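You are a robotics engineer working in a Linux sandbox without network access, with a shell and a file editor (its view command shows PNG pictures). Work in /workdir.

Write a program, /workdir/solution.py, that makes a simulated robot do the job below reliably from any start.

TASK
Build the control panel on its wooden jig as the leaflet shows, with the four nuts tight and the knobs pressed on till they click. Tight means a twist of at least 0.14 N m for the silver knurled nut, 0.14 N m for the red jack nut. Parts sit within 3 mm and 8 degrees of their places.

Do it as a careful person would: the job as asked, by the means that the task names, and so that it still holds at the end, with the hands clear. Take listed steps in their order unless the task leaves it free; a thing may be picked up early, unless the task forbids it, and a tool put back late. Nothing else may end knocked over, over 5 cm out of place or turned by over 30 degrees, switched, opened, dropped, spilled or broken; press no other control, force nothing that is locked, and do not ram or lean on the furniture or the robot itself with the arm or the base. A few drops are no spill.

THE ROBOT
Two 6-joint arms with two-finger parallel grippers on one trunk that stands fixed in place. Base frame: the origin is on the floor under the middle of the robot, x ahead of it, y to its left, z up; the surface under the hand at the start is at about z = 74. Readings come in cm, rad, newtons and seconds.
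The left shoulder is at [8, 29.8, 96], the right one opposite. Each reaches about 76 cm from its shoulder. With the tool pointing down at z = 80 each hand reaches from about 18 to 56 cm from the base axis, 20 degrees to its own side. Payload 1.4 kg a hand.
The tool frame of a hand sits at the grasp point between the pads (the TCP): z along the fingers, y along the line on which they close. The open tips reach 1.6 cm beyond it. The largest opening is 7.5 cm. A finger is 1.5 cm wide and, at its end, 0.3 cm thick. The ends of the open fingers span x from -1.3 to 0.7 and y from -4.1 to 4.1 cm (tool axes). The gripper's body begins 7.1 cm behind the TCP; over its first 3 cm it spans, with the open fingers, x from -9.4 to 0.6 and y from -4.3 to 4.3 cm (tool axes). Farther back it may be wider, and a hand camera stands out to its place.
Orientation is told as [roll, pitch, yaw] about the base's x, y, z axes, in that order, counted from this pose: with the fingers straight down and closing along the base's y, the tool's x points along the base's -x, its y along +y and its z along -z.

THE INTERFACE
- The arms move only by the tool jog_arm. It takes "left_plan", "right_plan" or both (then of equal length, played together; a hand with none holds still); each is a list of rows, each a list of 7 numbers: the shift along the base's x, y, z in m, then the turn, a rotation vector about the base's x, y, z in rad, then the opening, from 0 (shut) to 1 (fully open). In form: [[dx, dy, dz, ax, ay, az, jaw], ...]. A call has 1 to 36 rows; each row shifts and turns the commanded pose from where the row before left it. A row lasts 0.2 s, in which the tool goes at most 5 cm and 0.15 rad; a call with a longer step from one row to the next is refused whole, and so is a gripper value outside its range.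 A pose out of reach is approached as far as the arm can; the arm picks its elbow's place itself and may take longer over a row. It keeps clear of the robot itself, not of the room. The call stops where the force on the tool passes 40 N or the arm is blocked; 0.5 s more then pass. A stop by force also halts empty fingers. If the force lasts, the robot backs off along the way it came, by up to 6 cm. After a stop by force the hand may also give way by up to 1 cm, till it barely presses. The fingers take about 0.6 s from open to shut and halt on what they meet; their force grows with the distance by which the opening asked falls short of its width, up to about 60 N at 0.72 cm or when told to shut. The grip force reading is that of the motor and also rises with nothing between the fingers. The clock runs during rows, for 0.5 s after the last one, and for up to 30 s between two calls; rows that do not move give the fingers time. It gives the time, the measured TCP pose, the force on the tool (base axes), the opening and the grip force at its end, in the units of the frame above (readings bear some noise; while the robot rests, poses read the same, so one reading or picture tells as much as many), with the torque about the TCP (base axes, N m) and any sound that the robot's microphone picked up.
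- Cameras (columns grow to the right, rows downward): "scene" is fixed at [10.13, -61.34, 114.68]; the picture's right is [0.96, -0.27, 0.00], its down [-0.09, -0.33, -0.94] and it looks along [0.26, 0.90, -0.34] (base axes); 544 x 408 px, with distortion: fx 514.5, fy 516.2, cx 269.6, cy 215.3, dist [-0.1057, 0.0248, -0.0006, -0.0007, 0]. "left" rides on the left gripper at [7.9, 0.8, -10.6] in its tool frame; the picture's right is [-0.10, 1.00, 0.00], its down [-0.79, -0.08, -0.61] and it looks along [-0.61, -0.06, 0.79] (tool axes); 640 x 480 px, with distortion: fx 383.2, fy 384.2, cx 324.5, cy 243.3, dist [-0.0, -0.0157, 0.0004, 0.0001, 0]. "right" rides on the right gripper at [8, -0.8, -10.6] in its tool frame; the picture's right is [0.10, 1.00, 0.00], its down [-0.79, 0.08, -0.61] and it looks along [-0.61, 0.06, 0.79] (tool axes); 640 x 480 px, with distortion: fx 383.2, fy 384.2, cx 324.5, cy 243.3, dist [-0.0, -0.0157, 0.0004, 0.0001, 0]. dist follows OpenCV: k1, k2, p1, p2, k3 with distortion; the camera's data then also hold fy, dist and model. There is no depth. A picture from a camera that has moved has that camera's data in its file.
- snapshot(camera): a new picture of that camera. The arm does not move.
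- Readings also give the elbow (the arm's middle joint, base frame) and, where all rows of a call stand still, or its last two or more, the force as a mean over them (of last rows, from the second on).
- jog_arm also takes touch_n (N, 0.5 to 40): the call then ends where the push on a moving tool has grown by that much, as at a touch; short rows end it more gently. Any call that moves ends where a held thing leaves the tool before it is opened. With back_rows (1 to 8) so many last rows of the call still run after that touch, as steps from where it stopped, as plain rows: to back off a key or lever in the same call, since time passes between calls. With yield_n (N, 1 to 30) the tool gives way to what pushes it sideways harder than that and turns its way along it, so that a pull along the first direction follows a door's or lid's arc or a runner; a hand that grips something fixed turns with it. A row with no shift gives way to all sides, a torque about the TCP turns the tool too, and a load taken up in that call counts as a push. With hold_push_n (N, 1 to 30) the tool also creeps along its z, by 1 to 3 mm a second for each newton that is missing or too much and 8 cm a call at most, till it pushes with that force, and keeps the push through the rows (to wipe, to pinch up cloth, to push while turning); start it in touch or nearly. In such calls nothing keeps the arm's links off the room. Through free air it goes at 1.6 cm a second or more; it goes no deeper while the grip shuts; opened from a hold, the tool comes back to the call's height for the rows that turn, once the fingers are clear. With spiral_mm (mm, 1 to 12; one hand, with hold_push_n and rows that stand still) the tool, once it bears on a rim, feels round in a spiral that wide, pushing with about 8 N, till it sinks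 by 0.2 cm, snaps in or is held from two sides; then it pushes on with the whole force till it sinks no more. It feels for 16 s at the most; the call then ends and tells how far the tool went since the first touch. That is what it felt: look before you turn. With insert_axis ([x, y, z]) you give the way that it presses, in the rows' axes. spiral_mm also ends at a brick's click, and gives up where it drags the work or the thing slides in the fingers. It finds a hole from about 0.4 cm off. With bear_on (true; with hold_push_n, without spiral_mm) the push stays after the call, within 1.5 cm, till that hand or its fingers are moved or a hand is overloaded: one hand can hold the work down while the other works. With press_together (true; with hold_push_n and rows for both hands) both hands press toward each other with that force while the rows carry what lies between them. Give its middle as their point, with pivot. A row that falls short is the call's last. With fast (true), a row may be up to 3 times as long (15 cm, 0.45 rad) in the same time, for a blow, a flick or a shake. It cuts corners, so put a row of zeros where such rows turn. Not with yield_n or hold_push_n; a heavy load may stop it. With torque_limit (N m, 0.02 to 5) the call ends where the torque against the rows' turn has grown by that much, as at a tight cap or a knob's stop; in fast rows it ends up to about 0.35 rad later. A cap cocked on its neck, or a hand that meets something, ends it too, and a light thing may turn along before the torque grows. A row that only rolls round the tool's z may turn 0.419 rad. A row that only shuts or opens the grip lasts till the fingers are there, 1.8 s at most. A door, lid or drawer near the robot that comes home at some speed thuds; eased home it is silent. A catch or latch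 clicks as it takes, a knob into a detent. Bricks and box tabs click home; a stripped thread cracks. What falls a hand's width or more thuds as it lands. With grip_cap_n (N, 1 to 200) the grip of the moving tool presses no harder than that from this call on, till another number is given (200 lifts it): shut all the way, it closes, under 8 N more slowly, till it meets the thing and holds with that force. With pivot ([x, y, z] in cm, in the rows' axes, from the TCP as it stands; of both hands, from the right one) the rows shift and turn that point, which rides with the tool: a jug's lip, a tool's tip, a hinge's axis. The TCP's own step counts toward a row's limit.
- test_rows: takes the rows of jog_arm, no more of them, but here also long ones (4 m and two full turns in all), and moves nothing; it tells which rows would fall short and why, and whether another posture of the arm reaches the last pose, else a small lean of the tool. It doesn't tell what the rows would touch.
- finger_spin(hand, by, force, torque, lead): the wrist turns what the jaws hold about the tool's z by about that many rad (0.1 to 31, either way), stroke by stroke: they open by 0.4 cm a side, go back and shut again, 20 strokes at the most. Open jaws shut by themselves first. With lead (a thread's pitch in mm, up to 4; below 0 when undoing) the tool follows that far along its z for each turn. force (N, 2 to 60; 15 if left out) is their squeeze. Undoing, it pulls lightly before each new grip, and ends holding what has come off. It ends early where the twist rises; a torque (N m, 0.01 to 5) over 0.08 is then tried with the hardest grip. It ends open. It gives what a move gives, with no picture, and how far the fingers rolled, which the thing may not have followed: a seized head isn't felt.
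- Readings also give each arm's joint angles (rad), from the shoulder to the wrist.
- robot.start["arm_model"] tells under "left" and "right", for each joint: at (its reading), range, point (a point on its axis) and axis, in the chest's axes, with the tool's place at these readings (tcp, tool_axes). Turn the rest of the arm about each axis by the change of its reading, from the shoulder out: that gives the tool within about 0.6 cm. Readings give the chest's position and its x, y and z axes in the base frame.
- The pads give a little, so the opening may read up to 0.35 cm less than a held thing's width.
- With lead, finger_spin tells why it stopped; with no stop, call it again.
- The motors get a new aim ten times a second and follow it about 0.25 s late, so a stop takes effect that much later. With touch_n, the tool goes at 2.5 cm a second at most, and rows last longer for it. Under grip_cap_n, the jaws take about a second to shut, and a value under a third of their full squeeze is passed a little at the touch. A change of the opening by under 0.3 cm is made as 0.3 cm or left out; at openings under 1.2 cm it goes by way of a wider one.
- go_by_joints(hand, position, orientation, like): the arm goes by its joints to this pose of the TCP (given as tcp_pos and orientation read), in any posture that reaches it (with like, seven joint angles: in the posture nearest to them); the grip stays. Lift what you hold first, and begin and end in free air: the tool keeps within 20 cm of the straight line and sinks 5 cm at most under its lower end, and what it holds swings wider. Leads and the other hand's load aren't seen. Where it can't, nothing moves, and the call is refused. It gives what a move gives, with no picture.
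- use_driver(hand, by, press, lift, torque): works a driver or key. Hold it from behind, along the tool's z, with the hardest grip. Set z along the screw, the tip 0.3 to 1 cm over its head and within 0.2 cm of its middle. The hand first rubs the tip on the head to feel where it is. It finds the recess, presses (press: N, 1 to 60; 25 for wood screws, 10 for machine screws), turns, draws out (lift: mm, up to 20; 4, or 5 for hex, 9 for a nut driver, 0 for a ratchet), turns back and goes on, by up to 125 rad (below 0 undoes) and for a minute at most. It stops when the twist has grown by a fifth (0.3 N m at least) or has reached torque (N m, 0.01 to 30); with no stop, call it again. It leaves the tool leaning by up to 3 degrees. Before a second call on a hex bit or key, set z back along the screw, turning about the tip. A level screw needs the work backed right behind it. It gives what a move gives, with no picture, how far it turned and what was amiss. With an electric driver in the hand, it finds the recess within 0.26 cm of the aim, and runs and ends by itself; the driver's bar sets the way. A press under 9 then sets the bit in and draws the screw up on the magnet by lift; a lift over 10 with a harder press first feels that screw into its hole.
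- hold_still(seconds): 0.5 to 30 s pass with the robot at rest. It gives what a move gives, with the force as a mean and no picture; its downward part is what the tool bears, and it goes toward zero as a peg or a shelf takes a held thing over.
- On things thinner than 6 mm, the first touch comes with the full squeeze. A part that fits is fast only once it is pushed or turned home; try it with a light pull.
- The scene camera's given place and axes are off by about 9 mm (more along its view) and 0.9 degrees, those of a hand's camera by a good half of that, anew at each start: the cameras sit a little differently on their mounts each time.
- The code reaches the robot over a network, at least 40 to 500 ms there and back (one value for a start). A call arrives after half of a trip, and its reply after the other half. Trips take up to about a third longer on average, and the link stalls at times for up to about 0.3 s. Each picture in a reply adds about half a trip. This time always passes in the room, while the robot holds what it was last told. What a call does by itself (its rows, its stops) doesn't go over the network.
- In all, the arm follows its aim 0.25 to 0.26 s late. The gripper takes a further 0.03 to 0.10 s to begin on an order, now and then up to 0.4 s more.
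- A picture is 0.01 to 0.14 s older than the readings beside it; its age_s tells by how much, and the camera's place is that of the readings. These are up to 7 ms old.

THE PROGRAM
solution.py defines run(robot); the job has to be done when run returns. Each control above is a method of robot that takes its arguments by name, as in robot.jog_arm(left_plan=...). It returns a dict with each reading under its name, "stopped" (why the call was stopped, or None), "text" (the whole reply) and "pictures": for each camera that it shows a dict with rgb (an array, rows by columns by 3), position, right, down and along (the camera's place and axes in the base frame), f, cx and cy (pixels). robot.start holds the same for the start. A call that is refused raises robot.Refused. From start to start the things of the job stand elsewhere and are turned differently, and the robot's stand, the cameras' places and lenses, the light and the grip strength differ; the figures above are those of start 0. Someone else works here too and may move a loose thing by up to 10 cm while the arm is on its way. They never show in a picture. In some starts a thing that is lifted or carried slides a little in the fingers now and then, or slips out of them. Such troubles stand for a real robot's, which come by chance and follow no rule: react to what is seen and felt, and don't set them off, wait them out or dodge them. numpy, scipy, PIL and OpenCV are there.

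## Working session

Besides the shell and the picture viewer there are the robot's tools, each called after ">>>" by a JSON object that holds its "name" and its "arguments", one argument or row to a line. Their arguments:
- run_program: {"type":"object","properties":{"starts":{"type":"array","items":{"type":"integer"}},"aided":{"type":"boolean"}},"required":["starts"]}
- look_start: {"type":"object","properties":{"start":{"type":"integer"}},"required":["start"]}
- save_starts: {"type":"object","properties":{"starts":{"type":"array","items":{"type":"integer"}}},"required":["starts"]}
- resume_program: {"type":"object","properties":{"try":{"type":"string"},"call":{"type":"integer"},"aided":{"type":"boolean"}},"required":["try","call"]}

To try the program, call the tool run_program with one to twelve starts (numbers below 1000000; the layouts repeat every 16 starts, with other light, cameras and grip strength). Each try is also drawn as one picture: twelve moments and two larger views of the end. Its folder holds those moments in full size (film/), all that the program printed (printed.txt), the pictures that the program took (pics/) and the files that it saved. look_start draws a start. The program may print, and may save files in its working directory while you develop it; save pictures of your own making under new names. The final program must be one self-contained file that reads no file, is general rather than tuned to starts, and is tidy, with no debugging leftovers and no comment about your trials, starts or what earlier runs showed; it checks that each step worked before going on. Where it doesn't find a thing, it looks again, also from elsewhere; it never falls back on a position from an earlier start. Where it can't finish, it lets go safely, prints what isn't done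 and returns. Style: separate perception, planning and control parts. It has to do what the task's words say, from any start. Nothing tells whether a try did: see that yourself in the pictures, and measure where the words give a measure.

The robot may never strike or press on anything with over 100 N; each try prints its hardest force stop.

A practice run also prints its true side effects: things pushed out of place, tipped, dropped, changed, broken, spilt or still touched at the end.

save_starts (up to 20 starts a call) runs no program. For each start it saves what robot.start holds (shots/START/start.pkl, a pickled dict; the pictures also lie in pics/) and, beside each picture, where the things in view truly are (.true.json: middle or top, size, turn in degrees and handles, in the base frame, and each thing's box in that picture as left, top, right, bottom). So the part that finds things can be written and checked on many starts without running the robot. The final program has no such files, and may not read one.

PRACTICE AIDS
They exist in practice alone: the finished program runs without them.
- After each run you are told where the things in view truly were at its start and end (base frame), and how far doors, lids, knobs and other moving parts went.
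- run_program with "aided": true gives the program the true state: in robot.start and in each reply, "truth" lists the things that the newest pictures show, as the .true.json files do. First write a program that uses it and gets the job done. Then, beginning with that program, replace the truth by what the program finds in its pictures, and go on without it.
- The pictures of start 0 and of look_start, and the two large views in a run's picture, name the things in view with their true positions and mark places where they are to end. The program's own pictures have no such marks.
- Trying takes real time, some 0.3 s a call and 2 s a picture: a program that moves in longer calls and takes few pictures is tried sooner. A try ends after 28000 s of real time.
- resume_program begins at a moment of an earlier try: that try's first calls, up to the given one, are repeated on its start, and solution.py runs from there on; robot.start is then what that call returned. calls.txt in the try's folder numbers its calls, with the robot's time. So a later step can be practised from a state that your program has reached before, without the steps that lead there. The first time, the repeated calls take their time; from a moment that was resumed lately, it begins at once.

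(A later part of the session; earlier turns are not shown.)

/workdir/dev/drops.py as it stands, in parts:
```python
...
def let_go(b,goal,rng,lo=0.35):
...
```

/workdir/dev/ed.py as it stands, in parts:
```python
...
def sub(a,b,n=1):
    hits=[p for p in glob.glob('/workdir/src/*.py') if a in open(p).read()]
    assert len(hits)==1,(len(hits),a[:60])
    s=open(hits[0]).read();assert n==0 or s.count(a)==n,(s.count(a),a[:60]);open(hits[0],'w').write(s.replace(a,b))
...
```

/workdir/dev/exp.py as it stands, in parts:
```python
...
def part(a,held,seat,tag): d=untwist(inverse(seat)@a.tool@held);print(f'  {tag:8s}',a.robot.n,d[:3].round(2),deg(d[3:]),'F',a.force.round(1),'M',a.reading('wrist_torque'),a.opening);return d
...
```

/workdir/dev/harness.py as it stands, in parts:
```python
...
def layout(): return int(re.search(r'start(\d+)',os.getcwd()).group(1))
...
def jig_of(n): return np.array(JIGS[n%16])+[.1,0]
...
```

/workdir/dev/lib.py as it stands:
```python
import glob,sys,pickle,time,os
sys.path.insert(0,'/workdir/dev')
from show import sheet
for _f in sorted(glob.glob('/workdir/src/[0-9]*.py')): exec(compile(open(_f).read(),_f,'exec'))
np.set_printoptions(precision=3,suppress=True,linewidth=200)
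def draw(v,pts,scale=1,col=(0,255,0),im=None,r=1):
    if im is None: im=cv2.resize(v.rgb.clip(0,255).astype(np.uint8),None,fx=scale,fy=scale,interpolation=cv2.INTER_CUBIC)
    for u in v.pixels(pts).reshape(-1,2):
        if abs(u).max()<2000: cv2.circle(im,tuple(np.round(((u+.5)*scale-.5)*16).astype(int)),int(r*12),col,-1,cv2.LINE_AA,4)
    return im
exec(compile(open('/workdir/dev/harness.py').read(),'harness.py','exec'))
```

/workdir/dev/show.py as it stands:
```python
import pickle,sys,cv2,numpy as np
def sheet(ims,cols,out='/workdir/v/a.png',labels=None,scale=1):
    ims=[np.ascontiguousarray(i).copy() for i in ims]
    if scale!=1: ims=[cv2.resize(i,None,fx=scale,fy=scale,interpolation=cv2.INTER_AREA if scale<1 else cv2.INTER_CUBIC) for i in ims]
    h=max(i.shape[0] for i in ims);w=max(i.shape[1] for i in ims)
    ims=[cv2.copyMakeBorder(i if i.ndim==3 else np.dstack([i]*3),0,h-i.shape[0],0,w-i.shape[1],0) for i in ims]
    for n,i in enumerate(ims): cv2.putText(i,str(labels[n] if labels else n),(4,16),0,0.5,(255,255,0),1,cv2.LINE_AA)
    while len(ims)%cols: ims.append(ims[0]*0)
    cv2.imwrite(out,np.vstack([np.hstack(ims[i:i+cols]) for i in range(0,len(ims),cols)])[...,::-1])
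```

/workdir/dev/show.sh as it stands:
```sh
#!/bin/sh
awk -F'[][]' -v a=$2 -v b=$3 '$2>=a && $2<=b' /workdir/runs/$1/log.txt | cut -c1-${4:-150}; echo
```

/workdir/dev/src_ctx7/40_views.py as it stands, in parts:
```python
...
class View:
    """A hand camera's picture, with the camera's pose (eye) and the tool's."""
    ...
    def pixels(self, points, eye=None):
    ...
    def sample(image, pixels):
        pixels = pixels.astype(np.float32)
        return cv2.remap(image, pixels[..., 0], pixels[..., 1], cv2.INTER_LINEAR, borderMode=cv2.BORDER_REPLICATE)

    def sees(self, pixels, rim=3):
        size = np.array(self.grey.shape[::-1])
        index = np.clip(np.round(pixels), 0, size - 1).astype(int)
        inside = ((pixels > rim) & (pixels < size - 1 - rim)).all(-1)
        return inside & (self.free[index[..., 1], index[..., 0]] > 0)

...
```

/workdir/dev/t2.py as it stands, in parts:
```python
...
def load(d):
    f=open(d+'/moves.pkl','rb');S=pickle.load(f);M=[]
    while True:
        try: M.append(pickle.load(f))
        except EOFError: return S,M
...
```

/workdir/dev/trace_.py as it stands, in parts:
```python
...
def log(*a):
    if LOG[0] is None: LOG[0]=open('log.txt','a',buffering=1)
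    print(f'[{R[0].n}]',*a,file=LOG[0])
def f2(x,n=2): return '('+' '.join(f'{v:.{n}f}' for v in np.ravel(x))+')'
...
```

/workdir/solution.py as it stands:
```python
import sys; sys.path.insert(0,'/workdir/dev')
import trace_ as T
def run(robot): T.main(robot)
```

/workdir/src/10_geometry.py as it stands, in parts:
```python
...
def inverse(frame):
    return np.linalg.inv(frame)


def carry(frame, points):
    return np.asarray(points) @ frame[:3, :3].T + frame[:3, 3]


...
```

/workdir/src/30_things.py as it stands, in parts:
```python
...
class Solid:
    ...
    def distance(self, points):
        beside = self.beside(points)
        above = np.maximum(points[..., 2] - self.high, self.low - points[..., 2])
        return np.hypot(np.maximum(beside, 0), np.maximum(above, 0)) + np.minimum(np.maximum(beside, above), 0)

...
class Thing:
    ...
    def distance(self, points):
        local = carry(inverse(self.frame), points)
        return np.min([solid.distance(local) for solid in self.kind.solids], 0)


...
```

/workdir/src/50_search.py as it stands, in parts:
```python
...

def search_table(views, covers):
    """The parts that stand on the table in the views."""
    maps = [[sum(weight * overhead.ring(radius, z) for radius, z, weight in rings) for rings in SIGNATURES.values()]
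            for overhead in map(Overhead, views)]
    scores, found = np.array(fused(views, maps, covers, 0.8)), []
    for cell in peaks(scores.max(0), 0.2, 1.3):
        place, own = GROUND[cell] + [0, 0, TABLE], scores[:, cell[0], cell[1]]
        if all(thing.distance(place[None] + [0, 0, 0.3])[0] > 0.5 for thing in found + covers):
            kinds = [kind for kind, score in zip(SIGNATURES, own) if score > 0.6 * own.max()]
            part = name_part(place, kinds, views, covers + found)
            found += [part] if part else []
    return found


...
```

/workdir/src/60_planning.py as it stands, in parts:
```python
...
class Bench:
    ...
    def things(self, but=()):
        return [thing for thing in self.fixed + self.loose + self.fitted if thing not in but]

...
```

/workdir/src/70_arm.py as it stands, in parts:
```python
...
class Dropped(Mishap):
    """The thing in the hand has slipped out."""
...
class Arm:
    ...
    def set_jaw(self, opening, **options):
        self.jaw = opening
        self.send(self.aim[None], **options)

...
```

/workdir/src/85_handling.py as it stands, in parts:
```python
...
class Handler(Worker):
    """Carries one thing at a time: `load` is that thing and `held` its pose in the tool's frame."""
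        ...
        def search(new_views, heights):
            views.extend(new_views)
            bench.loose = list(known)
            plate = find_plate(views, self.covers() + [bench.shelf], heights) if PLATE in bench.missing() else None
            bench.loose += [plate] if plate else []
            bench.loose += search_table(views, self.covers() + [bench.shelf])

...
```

```bash
cd /workdir; ls runs/043_start416/pics | head -30; ls -la v; grep -n "leaflet" -ril dev/*.py | head; cat dev/inject.py
```

```text
000_left.json
000_left.png
000_right.json
000_right.png
000_scene.json
000_scene.png
005_left.json
005_left.png
008_left.json
008_left.png
010_left.json
010_left.png
011_left.json
011_left.png
014_left.json
014_left.png
016_left.json
016_left.png
020_left.json
020_left.png
025_left.json
025_left.png
029_left.json
029_left.png
033_left.json
033_left.png
036_left.json
036_left.png
039_left.json
039_left.png
total 23404
drwxr-xr-x 2 agent agent    4096 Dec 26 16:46 .
drwxr-xr-x 9 agent agent    4096 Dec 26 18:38 ..
-rw-r--r-- 1 agent agent  608110 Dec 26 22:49 a.png
-rw-r--r-- 1 agent agent 3337842 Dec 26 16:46 b.png
-rw-r--r-- 1 agent agent 3442061 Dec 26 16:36 m_left0.png
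-rw-r--r-- 1 agent agent 3404883 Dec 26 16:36 m_left1.png
-rw-r--r-- 1 agent agent 3537898 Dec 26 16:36 m_right0.png
-rw-r--r-- 1 agent agent 3588004 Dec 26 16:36 m_right1.png
-rw-r--r-- 1 agent agent 3065876 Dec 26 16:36 m_scene0.png
-rw-r--r-- 1 agent agent 2958685 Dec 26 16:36 m_scene1.png
dev/built_033.py
dev/s5.py
# development only: lets go of parts on their way, to practise the recovery
from trace_ import *
from drops import let_go
import trace_ as T
def main(robot,p=.42,upto=13):
    rng=np.random.default_rng(layout());old=Handler.carry_to
    def carry_to(s,frame):
        if not s.bench.whim and rng.random()<p:
            at=let_go(s,frame,rng);log('LET GO',s.load.kind.name,f2(at,1));s.out.set_jaw(0)
            raise Dropped('let go of '+s.load.kind.name)
        old(s,frame)
    Handler.carry_to=carry_to
    T.main(robot,upto=upto)
```

```bash
cd /workdir; cat > dev/t8.py <<'E'
import glob,cv2,numpy as np
# find the picture that shows most of the leaflet
best=[]
for f in glob.glob('/workdir/runs/043_start4*/pics/0[0-4]*_[lr]*.png'):
    im=cv2.imread(f).astype(int)
    m=((im.min(2)>150)&(im.max(2)-im.min(2)<60))[:380].mean()
    best.append((m,f))
best.sort(reverse=True);print(best[:6])
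cv2.imwrite('/workdir/v/a.png',cv2.resize(cv2.imread(best[0][1]),None,fx=2,fy=2,interpolation=cv2.INTER_CUBIC))
E
python dev/t8.py; cat dev/drops.py
```

```text
[(np.float64(0.2513404605263158), '/workdir/runs/043_start427/pics/029_left.png'), (np.float64(0.22478618421052632), '/workdir/runs/043_start422/pics/044_right.png'), (np.float64(0.22395970394736842), '/workdir/runs/043_start425/pics/026_left.png'), (np.float64(0.1921422697368421), '/workdir/runs/043_start416/pics/016_left.png'), (np.float64(0.19142680921052632), '/workdir/runs/043_start422/pics/000_right.png'), (np.float64(0.16824424342105262), '/workdir/runs/043_start416/pics/011_left.png')]
# development only: lets go of parts on their way to the jig, to see how they land and to save pictures of them
from trace_ import *
import trace_ as T
def let_go(b,goal,rng,lo=0.35):
    arm=b.out
    spheres=np.vstack([hand_spheres(arm.opening),thing_spheres(b.load.kind,b.held)])
    way=plan_way(b.bench,arm,goal@inverse(b.held),spheres)
    k=int(rng.uniform(lo,1)*len(way));arm.drift=np.zeros(3)
    if k>20: arm.jog(way[:k-20]);way=way[k-20:];k=20
    aims=arm.linkage.forward(way[:k+3]+arm.lag)[0];aims=np.concatenate([in_steps(a,c,4.5,.145) for a,c in zip([arm.aim,*aims],aims)])
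    poses=np.concatenate([arm.aim[None],aims]);sw=Rotation.from_matrix(poses[1:,:3,:3]@np.swapaxes(poses[:-1,:3,:3],1,2)).as_rotvec()
    jaw=np.zeros(len(aims));jaw[-3:]=(b.wide if b.load.kind is not PLATE or b.wide>4.5 else 4.6)/7.5
    rows=np.c_[np.diff(poses[:,:3,3],axis=0)/100,sw,jaw]
    r=arm.robot.jog_arm(**{arm.side+'_plan':rows.tolist()});arm.state.clear();arm.state.update(r);arm.aim=arm.told;arm.lag*=0;arm.jaw=jaw[-1]*7.5
    return (arm.tool@b.held)[:3,3]
def main(robot):
    b=start(robot);n=layout();rng=np.random.default_rng(n);upto=[1,3,5,6,6,8][n//16%6];jig=jig_of(n);out=[]
    for name,step in list(b.steps())[:upto]:
        if not b.persist(step): print('FAILED',name);return
    b.bench.whim=0
    if not b.bench.loose: b.survey()
    order=[t for t in b.bench.loose if t.kind is not PLATE];rng.shuffle(order);order=order[:6]+[t for t in b.bench.loose if t.kind is PLATE]
    if upto==5: order=order[-1:]+order[:4]
    seen={}
    for i,th in enumerate(order):
        k=th.kind;j=rng.integers(3)
        seat=upright(POCKETS[3 if k is JACK else j]) if k.has_tab else PLATE_SEAT if k is PLATE else KNOB_SEATS[j] if k is KNOB else shift(z=.6)@NUT_SEATS[3 if k is RED_NUT else j]
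        try:
            touched=[b.bench.jig]+b.bench.fitted
            th,plan=plan_fetch(b.bench,b.arms,[th],seat,touched,False)
            if not plan or not b.pick(th,plan): continue
            goal=shift(z=3.6 if k is PLATE else 2.5)@plan.goal
            at=let_go(b,goal,rng);b.load=None
            b.out.move(raised(b.out.tool,hand_spheres(7.5),6),step=1.5)
            known=[t for t in b.bench.things() if t.kind is not NEIGHBOURS];views=[];tr={}
            for d in (22,19,19):
                views+=b.look_over([np.r_[at[:2],0 if b.bench.jig.distance(at[None]*[1,1,0])[0]<1 else -2]],d,1.0)
                for t in R[0].truth: tr[t['name'],tuple(t['centre'])]=t
                new=[t for t in tr.values() if NAME.get(t['name']) is k and all(o.kind is not k or norm(o.place[:2]-np.array(t['centre'][:2])+jig)>1.6 for o in known)]
                if new: t=min(new,key=lambda t:norm(np.array(t['centre'][:2])-jig-at[:2]));at=np.array(t['centre'])-np.r_[jig,76.5]
            if new:
                print(f"{k.name[:3]}{f2(at,1)}t{t['tilt']}",end=' ')
                b.bench.loose.append(Thing(Kind('x',(Solid(0,-.1,.1,(2,9)),) if k is PLATE else (Solid(1.6,-1.8,1.8),)) if t['tilt']>3 else k,truth_things([t],jig)[0].frame if t['tilt']<=3 else upright(at,np.radians(t['yaw']+90))))
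                KINDS['x']=b.bench.loose[-1].kind
            else: print(k.name[:3],'lost',end=' ')
            pickle.dump(dict(views=[pack(v) for v in views],kind=k,true=t if new else None,truth=list(tr.values()),known=[(o.kind.name,o.frame) for o in known]),open(f'drop{i}.pkl','wb'))
        except Mishap as m:
            print('[',str(m)[:40],']',end=' ');loose=b.bench.loose
            try: b.recover()
            except Mishap: return
            b.bench.loose=loose
    tr={}
    def keep(r,*a):
        for t in R[0].truth: tr[t['name'],tuple(t['centre'])]=t
    after(Arm,'look',keep)
    views=b.look_over(SURVEY,25)
    pickle.dump(dict(views=[pack(v) for v in views],truth=list(tr.values()),fitted=[(o.kind.name,o.frame) for o in b.bench.fitted],shelf=b.bench.shelf.frame),open('all.pkl','wb'))
    b.park()
```

View /workdir/v/a.png

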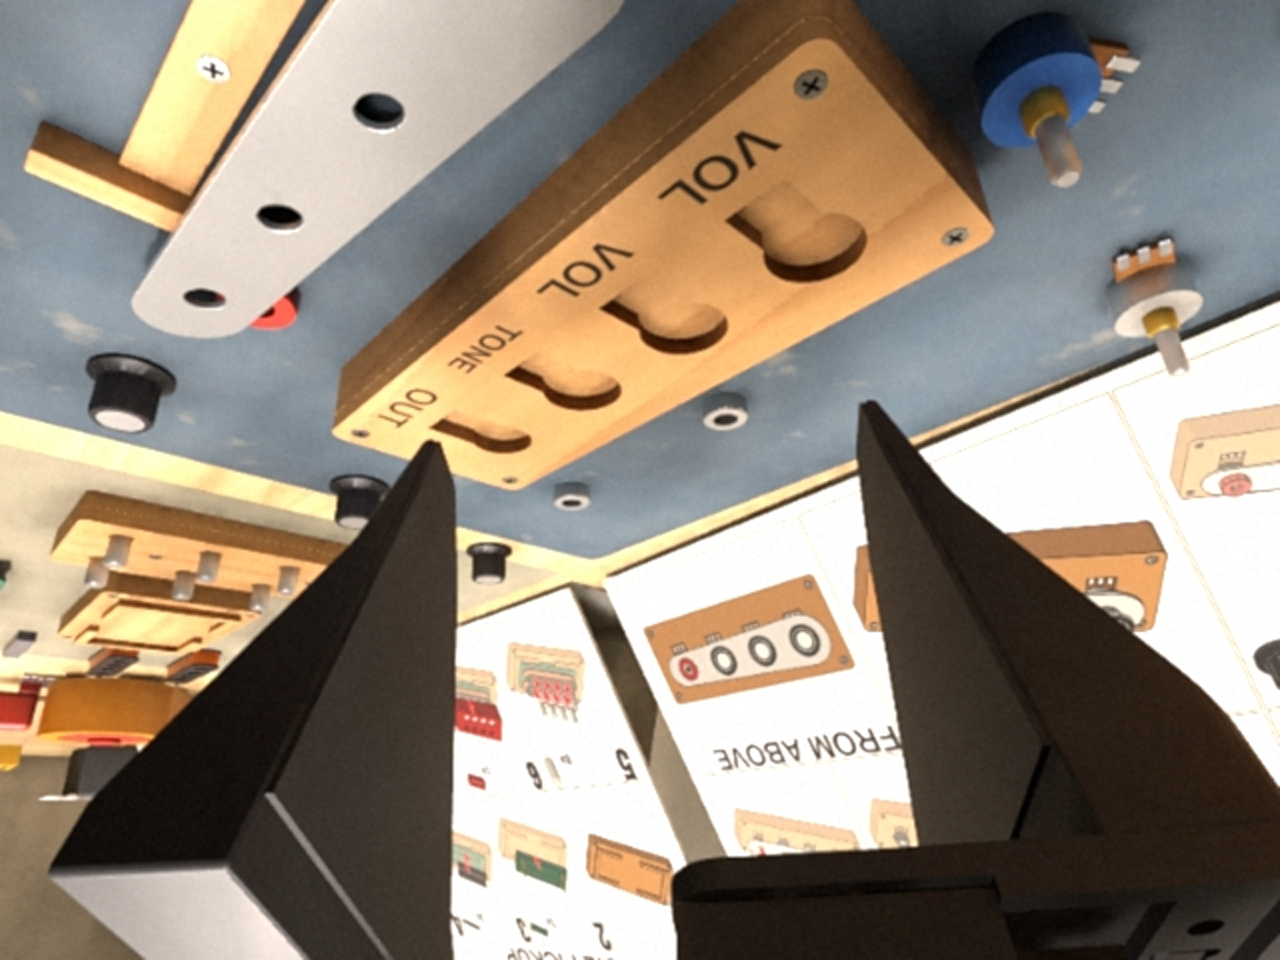

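```bash
cd /workdir; cat > dev/t8.py <<'E'
import glob,cv2,numpy as np,json,sys
sys.path.insert(0,'/workdir/dev')
from lib import *
# rectify the leaflet from all pictures of a run (nominal camera poses), best view for each
d='/workdir/runs/043_start427/pics/';jig=np.r_[jig_of(427),76.5]
u,v=np.meshgrid(np.arange(26,-26,-.04),np.arange(34,0,-.04))
P=np.stack([LEAFLET_FOOT+v*np.sin(LEAFLET_LEAN),u,TABLE+v*np.cos(LEAFLET_LEAN)],-1)+jig
outs=[]
for f in sorted(glob.glob(d+'000_scene.png')+glob.glob('/workdir/runs/043_start427/pics/*_[lr]*.png')):
    j=json.load(open(f[:-4]+'.json'));j['rgb']=cv2.imread(f)
    j=dict(j);
    try: vw=View(j)
    except Exception as e: print(list(j));break
    vw.eye=vw.told;px=vw.pixels(P[::10,::10]);loc=carry(inverse(vw.eye),P[::10,::10])
    outs.append(((vw.sees(px)&(px[...,1]<370)&(loc[...,2]>3)).mean(),f,vw))
outs.sort(key=lambda o:-o[0]);print([(round(o[0],2),o[1][-14:]) for o in outs[:5]])
ims=[o[2].sample(o[2].rgb,o[2].pixels(P)).clip(0,255).astype(np.uint8) for o in outs[:2]]
cv2.imwrite('/workdir/v/a.png',cv2.resize(np.vstack(ims),None,fx=.75,fy=.75))
E
python dev/t8.py
```

```text
[(np.float64(0.98), '/000_scene.png'), (np.float64(0.45), '/044_right.png'), (np.float64(0.45), '/043_right.png'), (np.float64(0.43), 's/023_left.png'), (np.float64(0.41), 's/011_left.png')]
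```

View /workdir/v/a.png

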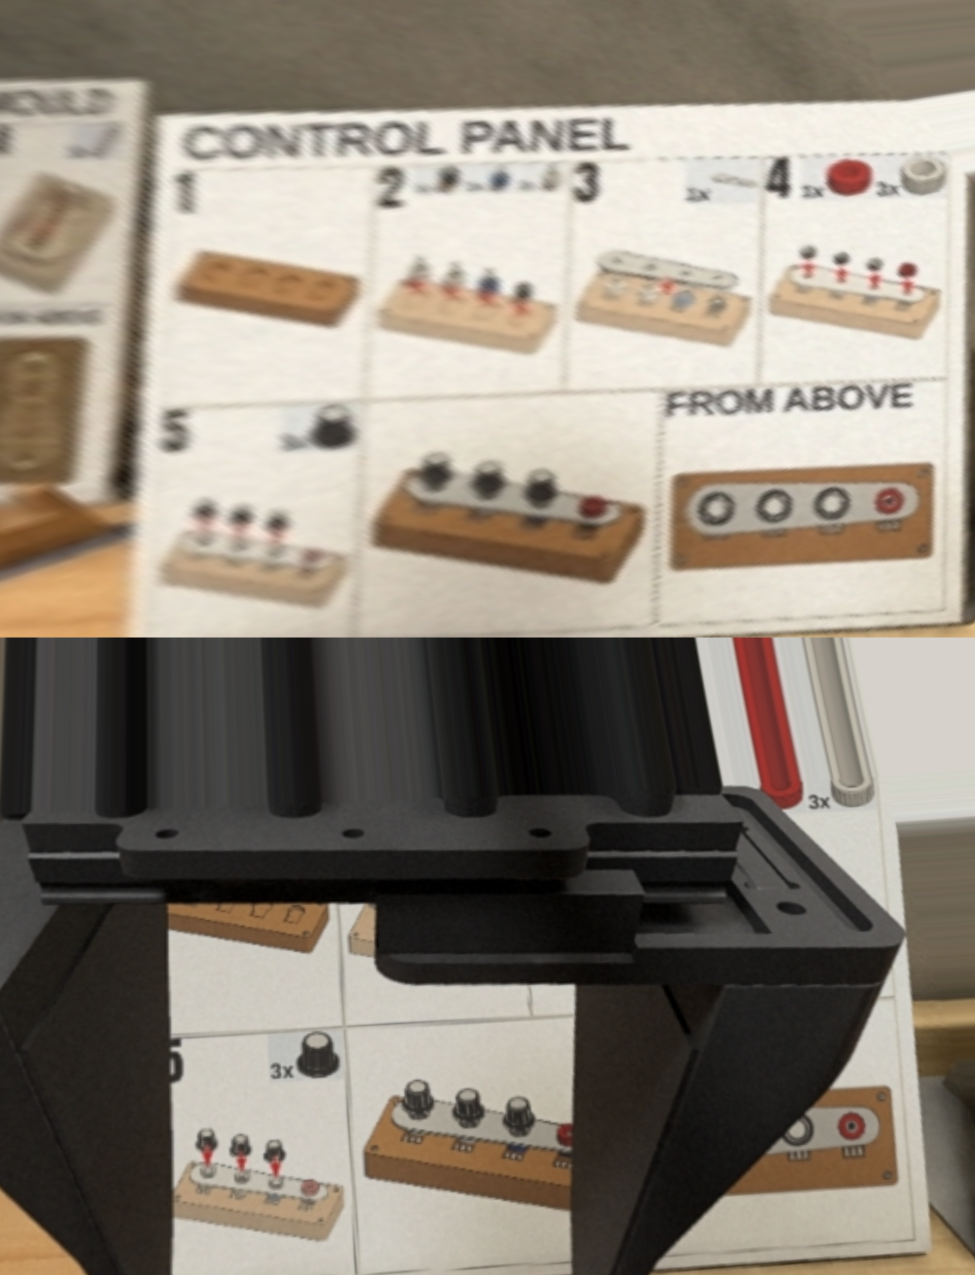

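```bash
cd /workdir; cat > dev/t9.py <<'E'
import glob,re,collections,numpy as np
out=collections.defaultdict(list)
for f in sorted(glob.glob('/workdir/runs/0[34]*/log.txt')):
    L=open(f).read().split('\n')
    for i,l in enumerate(L):
        m=re.search(r'load z(0\.92|-0\.70) \(\S+ \S+ (\S+)\).*F\(\S+ \S+ (\S+)\)',l)
        if m:
            nxt=next((x for x in L[i+1:i+3] if 'seated' in x),None)
            if nxt:
                s=re.search(r'seated (\S+) \(\S+ \S+ (\S+)\)',nxt)
                out[m[1]].append((float(m[2]),float(m[3]),float(s[2])))
for k,v in out.items():
    v=np.array(v);print(k,len(v));o=np.argsort(-v[:,0]);print(v[o][:14].tolist());print(np.percentile(v[:,0],[5,50,75,90]))
E
python dev/t9.py; grep -h MISHAP runs/0[34]*/log.txt | grep -v "let go" | sed -E 's/^\[[0-9]+\] //; s/row [0-9]+ \((left|right) hand\)//' | cut -c1-70 | sort | uniq -c | sort -rn
```

```text
-0.70 89
[[0.29, 0.0, 0.0], [0.27, 4.0, 0.14], [0.26, -0.0, -0.04], [0.23, 2.0, 0.02], [0.21, 4.0, 0.14], [0.21, 1.0, -0.02], [0.2, 1.0, 0.07], [0.19, 0.0, 0.08], [0.19, 4.0, 0.02], [0.18, 3.0, 0.05], [0.18, 0.0, 0.09], [0.18, -0.0, 0.05], [0.18, 0.0, 0.06], [0.18, 4.0, 0.04]]
[0.06  0.12  0.16  0.182]
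0.92 20
[[0.31, 6.0, 0.32], [0.26, -1.0, -0.01], [0.23, -1.0, -0.07], [0.2, -0.0, 0.02], [0.17, -2.0, -0.06], [0.17, -1.0, -0.06], [0.16, -1.0, -0.07], [0.16, 0.0, -0.04], [0.12, -0.0, -0.05], [0.11, -1.0, -0.05], [0.1, 3.0, 0.0], [0.1, 2.0, -0.04], [0.09, 0.0, -0.04], [0.08, 3.0, -0.03]]
[0.0395 0.105  0.17   0.233 ]
      6 MISHAP the nut doesn't get tight
      6 MISHAP stopped in : the held thing left the tool; the commanded pose i
      4 MISHAP the knob is no longer where it was
      2 MISHAP the nut isn't on its thread
      2 MISHAP stopped in : the force on the tool passed its limit at 40 N (th
      1 MISHAP the volume potentiometer is no longer where it was
      1 MISHAP the tone potentiometer is no longer where it was
      1 MISHAP the silver nut is no longer where it was
      1 MISHAP the silver nut can't be reached
      1 MISHAP the red nut is no longer where it was
      1 MISHAP the plate isn't at its place
      1 MISHAP the plate has left the fingers
      1 MISHAP the plate can't be reached
      1 MISHAP the fingers missed the silver nut
      1 MISHAP stopped in : the force on the tool passed its limit at 48 N (th
      1 MISHAP stopped in : the force on the tool passed its limit at 46 N (th
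      1 MISHAP no red nut is to be seen
      1 MISHAP no jack socket is to be seen
```

```bash
cd /workdir; cat dev/ed.py; cat > dev/e49.py <<'E'
from ed import *
sub('50_search','''def search_table(views, covers):''','''def has_room(part, things):
    """Whether a part can truly stand there, without being sunk into other things."""
    foot = carry(part.frame, arc((0, 0), part.kind.solids[0].radius - 0.35, z=0.15))
    return all(thing.distance(foot).min() > 0 for thing in things)


def search_table(views, covers):''')
sub('50_search','''            found += [part] if part else []
    return found''','''            if part and has_room(part, covers + found):
                found.append(part)
    return found''')
E
cd dev; python e49.py; cd ..; cat > dev/inject2.py <<'E'
# development only: lets go of the plate on its way
from trace_ import *
from drops import let_go
import trace_ as T
def main(robot,upto=6):
    rng=np.random.default_rng(layout());old=Handler.carry_to
    def carry_to(s,frame):
        if not s.bench.whim and s.load.kind is PLATE and frame[2,3]>3:
            at=let_go(s,frame,rng,0.45);log('LET GO',s.load.kind.name,f2(at,1));s.out.set_jaw(0)
            raise Dropped('let go of '+s.load.kind.name)
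        old(s,frame)
    Handler.carry_to=carry_to
    T.main(robot,upto=upto)
E
cat dev/sol_inj.py; sed 's/inject/inject2/' dev/sol_inj.py > solution.py; cat solution.py
```

```text
import glob
def sub(a,b,n=1):
    hits=[p for p in glob.glob('/workdir/src/*.py') if a in open(p).read()]
    assert len(hits)==1,(len(hits),a[:60])
    s=open(hits[0]).read();assert n==0 or s.count(a)==n,(s.count(a),a[:60]);open(hits[0],'w').write(s.replace(a,b))
def redef(name,new,indent=''):
    import re
    pat=re.compile(r'^'+indent+r'def '+name+r'\(.*?(?=^\n*(?:'+indent+r'(?:def |@)|[^\s])|\Z)',re.S|re.M)
    hits=[p for p in glob.glob('/workdir/src/*.py') if re.search(r'^'+indent+'def '+name+r'\(',open(p).read(),re.M)]
    assert len(hits)==1,(name,hits)
    L=open(hits[0]).read().split('\n');i=next(k for k,l in enumerate(L) if l.startswith(indent+'def '+name+'('));j=i+1
    while j<len(L) and (not L[j].strip() or L[j].startswith(indent+' ')): j+=1
    while not L[j-1].strip(): j-=1
    if not new.strip():
        while j<len(L) and not L[j].strip(): j+=1
    L[i:j]=new.strip('\n').split('\n') if new.strip() else [];open(hits[0],'w').write('\n'.join(L))
def method(name,new): redef(name,new,'    ')
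import sys; sys.path.insert(0,'/workdir/dev')
import inject
def run(robot): inject.main(robot)
import sys; sys.path.insert(0,'/workdir/dev')
import inject2
def run(robot): inject2.main(robot)Traceback (most recent call last):
  File "/workdir/dev/e49.py", line 2, in <module>
    sub('50_search','''def search_table(views, covers):''','''def has_room(part, things):
    ~~~^^^^^^^^^^^^^^^^^^^^^^^^^^^^^^^^^^^^^^^^^^^^^^^^^^^^^^^^^^^^^^^^^^^^^^^^^^^^^^^^^^
        """Whether a part can truly stand there, without being sunk into other things."""
        ^^^^^^^^^^^^^^^^^^^^^^^^^^^^^^^^^^^^^^^^^^^^^^^^^^^^^^^^^^^^^^^^^^^^^^^^^^^^^^^^^
    ...<3 lines>...
    
    
    def search_table(views, covers):''')
    ^^^^^^^^^^^^^^^^^^^^^^^^^^^^^^^^^^^^
  File "/workdir/dev/ed.py", line 4, in sub
    assert len(hits)==1,(len(hits),a[:60])
           ^^^^^^^^^^^^
AssertionError: (0, '50_search')
```

```bash
cd /workdir/dev; sed -i "s/sub('50_search',/sub(/" e49.py; python e49.py && grep -n "has_room" ../src/*
```

```text
../src/50_search.py:176:def has_room(part, things):
../src/50_search.py:192:            if part and has_room(part, covers + found):
```

>>> {"name": "run_program", "arguments": {
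  "starts": [433,434,436,437,439,440],
  "aided": true
}}

```text
start 433: the program ran to its end; ended at 621 s after 266 calls; force stops 0; side effects: none; picture: runs/044_start433/film.png
truly, at the start (base frame, cm): large volume potentiometer middle [28.6, 19.2, 75.8], turned -40.0 degrees; large volume potentiometer middle [47.6, 23.7, 75.8], turned 153.0 degrees; blue tone potentiometer middle [45.4, 4.2, 75.8], turned 82.0 degrees; black jack socket middle [48.5, 17.4, 75.0], turned 115.0 degrees; tapered control panel middle [27.1, 2.8, 75.1], turned -91.0 degrees; silver knurled nut middle [38.4, -9.8, 74.4], turned -130.0 degrees; silver knurled nut middle [43.5, -10.1, 74.4], turned 166.0 degrees; silver knurled nut middle [49.4, -16.5, 74.4], turned 10.0 degrees; red jack nut middle [52.6, 2.3, 74.4], turned 45.0 degrees; black skirted knob middle [47.2, -2.0, 74.9], turned 159.0 degrees; black skirted knob middle [41.2, 22.4, 74.9], turned -114.0 degrees; black skirted knob middle [50.1, 10.8, 74.9], turned 34.0 degrees; green pickup base middle [26.3, -40.5, 76.2], turned -90.0 degrees; grey bar magnet middle [27.5, -56.5, 74.4], turned -90.0 degrees; grey bar magnet middle [32.5, -56.5, 74.4], turned -90.0 degrees; steel pole piece middle [32.0, -27.0, 75.8], turned -90.0 degrees
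truly, at the end (base frame, cm): large volume potentiometer middle [38.4, 11.6, 77.7], turned -90.0 degrees; large volume potentiometer middle [38.4, 7.2, 77.7], turned -90.0 degrees; blue tone potentiometer middle [38.4, 2.8, 77.7], turned -90.0 degrees; black jack socket middle [38.3, -1.6, 76.9], turned -90.0 degrees; tapered control panel middle [39.0, 5.0, 77.4], turned -90.0 degrees; silver knurled nut middle [38.4, -9.8, 74.4], turned -130.0 degrees; silver knurled nut middle [43.5, -10.1, 74.4], turned 166.0 degrees; silver knurled nut middle [49.4, -16.5, 74.4], turned 10.0 degrees; red jack nut middle [52.6, 2.3, 74.4], turned 45.0 degrees; black skirted knob middle [47.2, -2.0, 74.9], turned 159.0 degrees; black skirted knob middle [41.2, 22.4, 74.9], turned -114.0 degrees; black skirted knob middle [50.1, 10.8, 74.9], turned 34.0 degrees; green pickup base middle [26.3, -40.5, 76.2], turned -90.0 degrees; steel pole piece middle [32.0, -27.0, 75.8], turned -90.0 degrees; steel pole piece middle [36.0, -27.0, 75.8], turned -90.0 degrees; short spreader middle [41.0, 50.8, 76.4], turned 0.0 degrees
Mishap: let go of plate
done 266

start 434: the program ran to its end; ended at 2420 s after 857 calls; force stops 0; side effects: none; picture: runs/044_start434/film.png
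truly, at the start (base frame, cm): large volume potentiometer middle [54.8, 14.0, 75.8], turned 125.0 degrees; large volume potentiometer middle [39.3, 18.9, 75.8], turned 161.0 degrees; blue tone potentiometer middle [49.4, 23.5, 75.8], turned -155.0 degrees; black jack socket middle [49.1, 13.2, 75.0], turned -8.0 degrees; tapered control panel middle [32.0, 5.0, 75.1], turned -90.0 degrees; silver knurled nut middle [26.6, -4.0, 74.4], turned -92.0 degrees; silver knurled nut middle [48.7, -10.1, 74.4], turned -16.0 degrees; silver knurled nut middle [47.2, 18.7, 74.4], turned -70.0 degrees; red jack nut middle [37.9, 5.5, 74.4], turned 40.0 degrees; black skirted knob middle [52.3, -0.6, 74.9], turned 54.0 degrees; black skirted knob middle [32.6, 17.3, 74.9], turned -179.0 degrees; black skirted knob middle [57.6, 6.3, 74.9], turned -93.0 degrees; steel pole piece middle [37.0, -23.0, 75.8], turned -90.0 degrees; steel pole piece middle [41.0, -23.0, 75.8], turned -90.0 degrees; steel pole piece middle [37.0, -27.0, 75.8], turned -90.0 degrees; steel pole piece middle [45.0, -23.0, 75.8], turned -90.0 degrees
truly, at the end (base frame, cm): large volume potentiometer middle [43.5, 7.3, 77.7], turned -90.0 degrees; large volume potentiometer middle [43.5, 11.6, 77.7], turned -87.0 degrees; blue tone potentiometer middle [43.5, 2.9, 77.7], turned -90.0 degrees; black jack socket middle [43.4, -1.6, 76.9], turned -88.0 degrees; tapered control panel middle [41.6, 4.2, 77.1], turned -91.0 degrees; silver knurled nut middle [26.6, -4.0, 74.4], turned -92.0 degrees; silver knurled nut middle [48.7, -10.1, 74.4], turned -16.0 degrees; red jack nut middle [37.9, 5.5, 74.4], turned 40.0 degrees; black skirted knob middle [52.3, -0.6, 74.9], turned 54.0 degrees; black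 skirted knob middle [32.6, 17.3, 74.9], turned -179.0 degrees; black skirted knob middle [57.6, 6.3, 74.9], turned -93.0 degrees; green pickup base middle [31.3, -40.5, 76.2], turned -90.0 degrees; grey bar magnet middle [32.5, -56.5, 74.4], turned -90.0 degrees; steel pole piece middle [37.0, -27.0, 75.8], turned -90.0 degrees; grey bar magnet middle [37.5, -56.5, 74.4], turned -90.0 degrees; short spreader middle [46.0, 50.8, 76.4], turned 0.0 degrees
Mishap: let go of plate
Mishap: the fingers missed the plate
Mishap: the fingers missed the plate
Mishap: the fingers missed the plate
Mishap: the fingers missed the plate
Mishap: the fingers missed the plate
Mishap: stopped in row 3 (left hand): the held thing left the tool; the commanded pose is now the measured one
Mishap: the fingers missed the plate
Mishap: the fingers missed the plate
FAILED plate 857

start 436: the program ran to its end; ended at 670 s after 283 calls; force stops 0; side effects: none; picture: runs/044_start436/film.png
truly, at the start (base frame, cm): large volume potentiometer middle [54.8, 8.5, 75.8], turned 37.0 degrees; large volume potentiometer middle [53.0, -2.3, 75.8], turned 115.0 degrees; blue tone potentiometer middle [26.1, 12.2, 75.8], turned 53.0 degrees; black jack socket middle [46.3, 8.0, 75.0], turned 94.0 degrees; tapered control panel middle [27.0, -5.0, 75.1], turned -90.0 degrees; silver knurled nut middle [26.6, -29.3, 74.4], turned -9.0 degrees; silver knurled nut middle [37.4, 8.3, 74.4], turned 117.0 degrees; silver knurled nut middle [33.0, -13.0, 74.4], turned 169.0 degrees; red jack nut middle [26.3, -17.1, 74.4], turned 23.0 degrees; black skirted knob middle [48.4, -12.2, 74.9], turned -22.0 degrees; black skirted knob middle [45.6, -17.7, 74.9], turned -170.0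 degrees; black skirted knob middle [32.7, -4.6, 74.9], turned 137.0 degrees; steel pole piece middle [32.0, -33.0, 75.8], turned -90.0 degrees; steel pole piece middle [36.0, -33.0, 75.8], turned -90.0 degrees; steel pole piece middle [40.0, -33.0, 75.8], turned -90.0 degrees; steel pole piece middle [44.0, -33.0, 75.8], turned -90.0 degrees
truly, at the end (base frame, cm): large volume potentiometer middle [38.4, 1.6, 77.7], turned -89.0 degrees; large volume potentiometer middle [38.4, -2.8, 77.7], turned -91.0 degrees; blue tone potentiometer middle [38.5, -7.2, 77.7], turned -92.0 degrees; black jack socket middle [38.3, -11.6, 76.9], turned -90.0 degrees; tapered control panel middle [39.0, -5.1, 77.4], turned -90.0 degrees; silver knurled nut middle [26.6, -29.3, 74.4], turned -9.0 degrees; silver knurled nut middle [37.4, 8.3, 74.4], turned 117.0 degrees; silver knurled nut middle [33.0, -13.0, 74.4], turned 169.0 degrees; red jack nut middle [26.3, -17.1, 74.4], turned 23.0 degrees; black skirted knob middle [48.4, -12.2, 74.9], turned -22.0 degrees; black skirted knob middle [45.6, -17.7, 74.9], turned -170.0 degrees; black skirted knob middle [32.7, -4.6, 74.9], turned 137.0 degrees; steel pole piece middle [32.0, -37.0, 75.8], turned -90.0 degrees; green pickup base middle [26.3, -50.5, 76.2], turned -90.0 degrees; steel pole piece middle [32.0, -33.0, 75.8], turned -90.0 degrees; steel pole piece middle [36.0, -37.0, 75.8], turned -90.0 degrees
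Mishap: let go of plate
done 283

start 437: the program ran to its end; ended at 650 s after 268 calls; force stops 0; side effects: none; picture: runs/044_start437/film.png
truly, at the start (base frame, cm): large volume potentiometer middle [35.4, 12.0, 75.8], turned -135.0 degrees; large volume potentiometer middle [41.3, 16.1, 75.8], turned -159.0 degrees; blue tone potentiometer middle [26.7, 7.1, 75.8], turned -108.0 degrees; black jack socket middle [59.4, 14.6, 75.0], turned -7.0 degrees; tapered control panel middle [33.1, -7.6, 74.9], turned -53.0 degrees; silver knurled nut middle [47.8, 13.1, 74.4], turned -67.0 degrees; silver knurled nut middle [32.2, -19.7, 74.4], turned -158.0 degrees; silver knurled nut middle [54.7, -0.3, 74.4], turned -131.0 degrees; red jack nut middle [47.8, -23.2, 74.4], turned -165.0 degrees; black skirted knob middle [37.0, 5.3, 74.9], turned -119.0 degrees; black skirted knob middle [56.2, -7.1, 74.9], turned 107.0 degrees; black skirted knob middle [48.8, 4.2, 74.9], turned -2.0 degrees; steel pole piece middle [37.0, -28.0, 75.8], turned -90.0 degrees; short spreader middle [46.0, 45.8, 76.4], turned 0.0 degrees; steel pole piece middle [41.0, -28.0, 75.8], turned -90.0 degrees; steel pole piece middle [37.0, -32.0, 75.8], turned -90.0 degrees
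truly, at the end (base frame, cm): large volume potentiometer middle [43.4, 6.7, 77.7], turned -90.0 degrees; large volume potentiometer middle [43.4, 2.2, 77.7], turned -90.0 degrees; blue tone potentiometer middle [43.4, -2.2, 77.7], turned -90.0 degrees; black jack socket middle [43.3, -6.6, 76.9], turned -90.0 degrees; tapered control panel middle [44.0, 0.0, 77.4], turned -90.0 degrees; silver knurled nut middle [32.2, -19.7, 74.4], turned -158.0 degrees; silver knurled nut middle [54.7, -0.3, 74.4], turned -131.0 degrees; red jack nut middle [47.8, -23.2, 74.4], turned -165.0 degrees; black skirted knob middle [37.1, 5.3, 74.9], turned -119.0 degrees; black skirted knob middle [56.2, -7.1, 74.9], turned 107.0 degrees; black skirted knob middle [48.8, 4.2, 74.9], turned -2.0 degrees; green pickup base middle [31.3, -45.5, 76.2], turned -90.0 degrees; steel pole piece middle [37.0, -32.0, 75.8], turned -90.0 degrees; steel pole piece middle [41.0, -32.0, 75.8], turned -90.0 degrees; steel pole piece middle [37.0, -28.0, 75.8], turned -90.0 degrees; short spreader middle [46.0, 45.8, 76.4], turned 0.0 degrees
Mishap: let go of plate
done 268

start 439: the program ran to its end; ended at 640 s after 294 calls; force stops 0; side effects: none; picture: runs/044_start439/film.png
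truly, at the start (base frame, cm): large volume potentiometer middle [55.5, 1.6, 75.8], turned -78.0 degrees; large volume potentiometer middle [33.8, 3.6, 75.8], turned -1.0 degrees; blue tone potentiometer middle [42.6, 4.0, 75.8], turned -148.0 degrees; black jack socket middle [53.2, 6.9, 75.0], turned 156.0 degrees; tapered control panel middle [32.0, -11.7, 74.1], turned -91.0 degrees; silver knurled nut middle [41.4, -22.6, 74.4], turned 117.0 degrees; silver knurled nut middle [50.3, -20.5, 74.4], turned -100.0 degrees; silver knurled nut middle [42.9, -31.1, 74.4], turned 58.0 degrees; red jack nut middle [49.3, -2.0, 74.4], turned 128.0 degrees; black skirted knob middle [34.3, 9.7, 74.9], turned -175.0 degrees; black skirted knob middle [49.3, -28.0, 74.9], turned -122.0 degrees; black skirted knob middle [43.8, -16.3, 74.9], turned 175.0 degrees; steel pole piece middle [32.0, -38.0, 75.8], turned -90.0 degrees; steel pole piece middle [36.0, -38.0, 75.8], turned -90.0 degrees; steel pole piece middle [40.0, -38.0, 75.8], turned -90.0 degrees; steel pole piece middle [44.0, -38.0, 75.8], turned -90.0 degrees
truly, at the end (base frame, cm): large volume potentiometer middle [38.5, -3.4, 77.7], turned -90.0 degrees; blue tone potentiometer middle [38.5, -12.2, 77.7], turned -90.0 degrees; black jack socket middle [38.4, -16.6, 76.9], turned -90.0 degrees; tapered control panel middle [39.1, -10.0, 77.4], turned -90.0 degrees; silver knurled nut middle [41.4, -22.6, 74.4], turned 117.0 degrees; silver knurled nut middle [50.3, -20.5, 74.4], turned -100.0 degrees; silver knurled nut middle [42.9, -31.1, 74.4], turned 58.0 degrees; red jack nut middle [49.3, -2.0, 74.4], turned 128.0 degrees; black skirted knob middle [34.3, 9.7, 74.9], turned -175.0 degrees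; black skirted knob middle [49.3, -28.0, 74.9], turned -122.0 degrees; black skirted knob middle [43.8, -16.3, 74.9], turned 175.0 degrees; steel pole piece middle [32.0, -42.0, 75.8], turned -90.0 degrees; steel pole piece middle [32.0, -38.0, 75.8], turned -90.0 degrees; steel pole piece middle [36.0, -42.0, 75.8], turned -90.0 degrees; steel pole piece middle [36.0, -38.0, 75.8], turned -90.0 degrees; steel pole piece middle [40.0, -42.0, 75.8], turned -90.0 degrees
Mishap: stopped in row 28 (left hand): the held thing left the tool; the commanded pose is now the measured one
done 294

start 440: the program ran to its end; ended at 2269 s after 774 calls; force stops 0; side effects: none; picture: runs/044_start440/film.png
truly, at the start (base frame, cm): large volume potentiometer middle [43.5, 8.6, 75.8], turned 128.0 degrees; large volume potentiometer middle [51.1, 0.6, 75.8], turned -91.0 degrees; blue tone potentiometer middle [51.4, -8.5, 75.8], turned 172.0 degrees; black jack socket middle [35.6, 3.1, 75.0], turned -85.0 degrees; tapered control panel middle [28.5, -9.0, 74.8], turned -82.0 degrees; silver knurled nut middle [39.7, -20.5, 74.4], turned -70.0 degrees; silver knurled nut middle [56.8, -20.6, 74.4], turned 145.0 degrees; silver knurled nut middle [32.1, -31.2, 74.4], turned 98.0 degrees; red jack nut middle [35.6, -14.0, 74.4], turned 154.0 degrees; black skirted knob middle [37.8, -8.2, 74.9], turned -171.0 degrees; black skirted knob middle [57.3, -13.9, 74.9], turned 172.0 degrees; black skirted knob middle [48.0, -27.3, 74.9], turned 163.0 degrees; steel pole piece middle [37.0, -33.0, 75.8], turned -90.0 degrees; steel pole piece middle [41.0, -33.0, 75.8], turned -90.0 degrees; steel pole piece middle [37.0, -37.0, 75.8], turned -90.0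 degrees; steel pole piece middle [45.0, -33.0, 75.8], turned -90.0 degrees
truly, at the end (base frame, cm): large volume potentiometer middle [43.4, 1.6, 77.7], turned -90.0 degrees; large volume potentiometer middle [43.4, -2.8, 77.7], turned -90.0 degrees; blue tone potentiometer middle [43.4, -7.2, 77.7], turned -90.0 degrees; black jack socket middle [43.3, -11.6, 76.9], turned -90.0 degrees; tapered control panel middle [40.7, -4.2, 76.6], turned -90.0 degrees; silver knurled nut middle [39.7, -20.5, 74.4], turned -70.0 degrees; silver knurled nut middle [56.8, -20.6, 74.4], turned 145.0 degrees; silver knurled nut middle [32.1, -31.2, 74.4], turned 98.0 degrees; red jack nut middle [35.6, -14.0, 74.4], turned 154.0 degrees; black skirted knob middle [37.8, -8.2, 74.9], turned -171.0 degrees; black skirted knob middle [57.3, -13.9, 74.9], turned 172.0 degrees; black skirted knob middle [48.0, -27.3, 74.9], turned 163.0 degrees; green pickup base middle [31.3, -50.5, 76.2], turned -90.0 degrees; steel pole piece middle [37.0, -37.0, 75.8], turned -90.0 degrees; steel pole piece middle [37.0, -33.0, 75.8], turned -90.0 degrees; steel pole piece middle [41.0, -37.0, 75.8], turned -90.0 degrees
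Mishap: let go of plate
Mishap: the plate can't be reached
Mishap: the plate can't be reached
Mishap: the plate can't be reached
Mishap: the plate can't be reached
Mishap: the plate can't be reached
Mishap: the plate can't be reached
Mishap: the plate can't be reached
Mishap: the plate can't be reached
FAILED plate 774
```

```bash
cd /workdir; dev/show.sh 044_start434 170 420 | grep -v seated | cut -c1-130 | head -50; dev/show.sh 044_start440 170 330 | cut -c1-130| head -30; ls runs/044_start434/*.png | head -50 | tail -22 | xargs -n1 basename | tr '\n' ' '; cat dev/show.py
```

```text
[236] survey pla(-2 -1) sil(4 14) red(-5 0) sil(6 -15) sil(-17 -9) kno(-10 12) kno(15 1) kno(9 -6) missing
[236] pick plate (-1.6 -0.9 0.8) left cost 2.7 yaw -91 tilt -1 out(0.0 0.0 4.5)
[239]  again 0.86 (0.02 -0.05 -0.17) jig 0 err(0.0 -0.0 -0.1)0
[243]  down (0.08 0.04 0.46) F(-3 -0 9) M0.00 o4.96
[244]  shut F(-4 -2 8) M-0.01 o0.00
[245]  shut F(-3 -2 9) M-0.02 o0.00
[250]  down (-0.11 0.23 0.41) F(-1 -1 11) M-0.03 o4.83
[251]  shut F(-4 -1 9) M0.01 o0.00
[252]  shut F(-3 -1 10) M0.00 o0.00
[253] MISHAP the fingers missed the plate
[323] survey pla(-2 -1) sil(4 14) red(-5 0) sil(6 -15) sil(-17 -9) kno(-10 12) kno(9 -6) kno(15 1) missing
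[323] pick plate (-1.5 -0.9 0.7) left cost 3.5 yaw -91 tilt -0 out(0.0 0.0 4.5)
[326]  again 0.87 (-0.06 -0.02 -0.13) jig 0 err(-0.0 -0.1 -0.1)0
[329]  down (0.05 0.14 0.45) F(-1 -0 9) M0.02 o4.70
[330]  shut F(-4 -2 10) M-0.04 o0.00
[331]  shut F(-4 -2 9) M-0.03 o0.00
[335]  down (0.05 0.15 0.36) F(-1 -1 12) M-0.01 o4.77
[336]  shut F(-5 -0 12) M0.00 o0.00
[337]  shut F(-6 -0 12) M-0.02 o0.00
[338] MISHAP the fingers missed the plate
[405] survey pla(-2 -1) sil(6 -15) sil(4 14) sil(-17 -9) red(-5 1) kno(9 -6) kno(-10 12) kno(15 1) missing
[405] pick plate (-1.5 -0.9 0.7) left cost 3.2 yaw -90 tilt -1 out(0.0 0.0 4.5)
[407]  again 0.85 (0.03 -0.05 -0.07) jig 0 err(0.0 -0.1 -0.1)-0
[411]  down (0.03 0.01 0.41) F(-1 -1 11) M0.02 o4.80
[412]  shut F(-6 0 11) M-0.03 o0.00
[413]  shut F(-4 0 9) M0.00 o0.00
[418]  down (0.01 -0.01 0.40) F(-2 -1 12) M-0.02 o4.83
[419]  shut F(-6 -0 10) M-0.01 o0.00
[420]  shut F(-5 0 10) M0.00 o0.00

[171] pick plate (-11.2 0.0 -1.3) right cost 0.9 yaw 90 tilt 0 out(0.0 0.0 4.5)
[173]  again 0.88 (0.04 0.12 -0.12) jig 1 err(0.0 0.1 -0.1)0
[177]  down (0.03 0.05 0.01) F(-0 0 0) M-0.01 o4.80
[178]  shut F(-0 0 -0) M-0.01 o3.58
[180]  held 0.88/0.00 (-0.02 -0.00 0.03)(1 1 -1) jig 1 (0.04 -0.06 -0.04) err(-0.1 -0.0 -0.2)-0
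[181] LET GO plate (0.9 0.1 4.7)
[182]  shut F(0 1 -0) M-0.02 o0.00
[182] MISHAP let go of plate
[186]  seated 0.21 (0.08 -0.02 0.70)(2 -0 0) jig 0 err(3.4 -0.8 1.5)0
[188]  seated 0.18 (0.01 0.00 0.16)(-1 -0 0) jig 0 err(3.3 -0.8 1.0)0
[191]  seated 0.17 (0.02 -0.02 0.62)(2 -0 -1) jig 0 err(3.3 -0.8 1.4)-1
[251] survey pla(-2 1) sil(-3 -16) red(-7 -9) sil(14 -16) sil(-11 -26) kno(14 -9) kno(-5 -3) kno(5 -22) missing
[251] MISHAP the plate can't be reached
[254]  seated 0.20 (0.01 0.06 0.62)(-0 -0 1) jig 0 err(3.3 -0.7 1.4)1
[256]  seated 0.21 (0.04 -0.02 0.77)(0 -1 -0) jig 0 err(3.3 -0.8 1.6)-0
[259]  seated 0.21 (-0.06 0.10 0.65)(-1 -0 1) jig 0 err(3.2 -0.7 1.4)1
[323] survey pla(-2 1) sil(-3 -16) sil(-11 -26) red(-7 -9) sil(14 -16) kno(5 -22) kno(14 -9) kno(-5 -3) missing
[323] MISHAP the plate can't be reached
[326]  seated 0.20 (-0.02 0.05 0.27)(1 -0 0) jig 0 err(3.3 -0.8 1.1)0
[328]  seated 0.22 (0.08 -0.00 0.76)(1 -1 0) jig 0 err(3.4 -0.8 1.6)0
[330]  seated 0.32 (0.04 0.02 0.69)(-2 -1 -1) jig 0 err(3.3 -0.8 1.5)-1

0345s.png 0407a.png 0424s.png 0426s.png 0429s.png 0494a.png 0511s.png 0513s.png 0516s.png 0581a.png 0598s.png 0600s.png 0603s.png 0671a.png 0681s.png 0683s.png 0686s.png 0751a.png 0768s.png 0770s.png 0773s.png 0841a.png import pickle,sys,cv2,numpy as np
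def sheet(ims,cols,out='/workdir/v/a.png',labels=None,scale=1):
    ims=[np.ascontiguousarray(i).copy() for i in ims]
    if scale!=1: ims=[cv2.resize(i,None,fx=scale,fy=scale,interpolation=cv2.INTER_AREA if scale<1 else cv2.INTER_CUBIC) for i in ims]
    h=max(i.shape[0] for i in ims);w=max(i.shape[1] for i in ims)
    ims=[cv2.copyMakeBorder(i if i.ndim==3 else np.dstack([i]*3),0,h-i.shape[0],0,w-i.shape[1],0) for i in ims]
    for n,i in enumerate(ims): cv2.putText(i,str(labels[n] if labels else n),(4,16),0,0.5,(255,255,0),1,cv2.LINE_AA)
    while len(ims)%cols: ims.append(ims[0]*0)
    cv2.imwrite(out,np.vstack([np.hstack(ims[i:i+cols]) for i in range(0,len(ims),cols)])[...,::-1])
```

```bash
cd /workdir; python - <<'E'
import sys,glob,cv2
sys.path.insert(0,'dev')
from show import sheet
fs=['runs/044_start434/0239a.png']+sorted(glob.glob('runs/044_start434/pics/2[0-3]*.png'))[-4:-1:2]+sorted(glob.glob('runs/044_start440/pics/2[3-5]*.png'))[-5::2]
print(fs)
sheet([cv2.imread(f)[...,::-1] for f in fs],3,scale=.8)
E
```

```text
['runs/044_start434/0239a.png', 'runs/044_start434/pics/231_left.png', 'runs/044_start434/pics/235_left.png', 'runs/044_start440/pics/249_left.png', 'runs/044_start440/pics/254_left.png', 'runs/044_start440/pics/259_right.png']
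```

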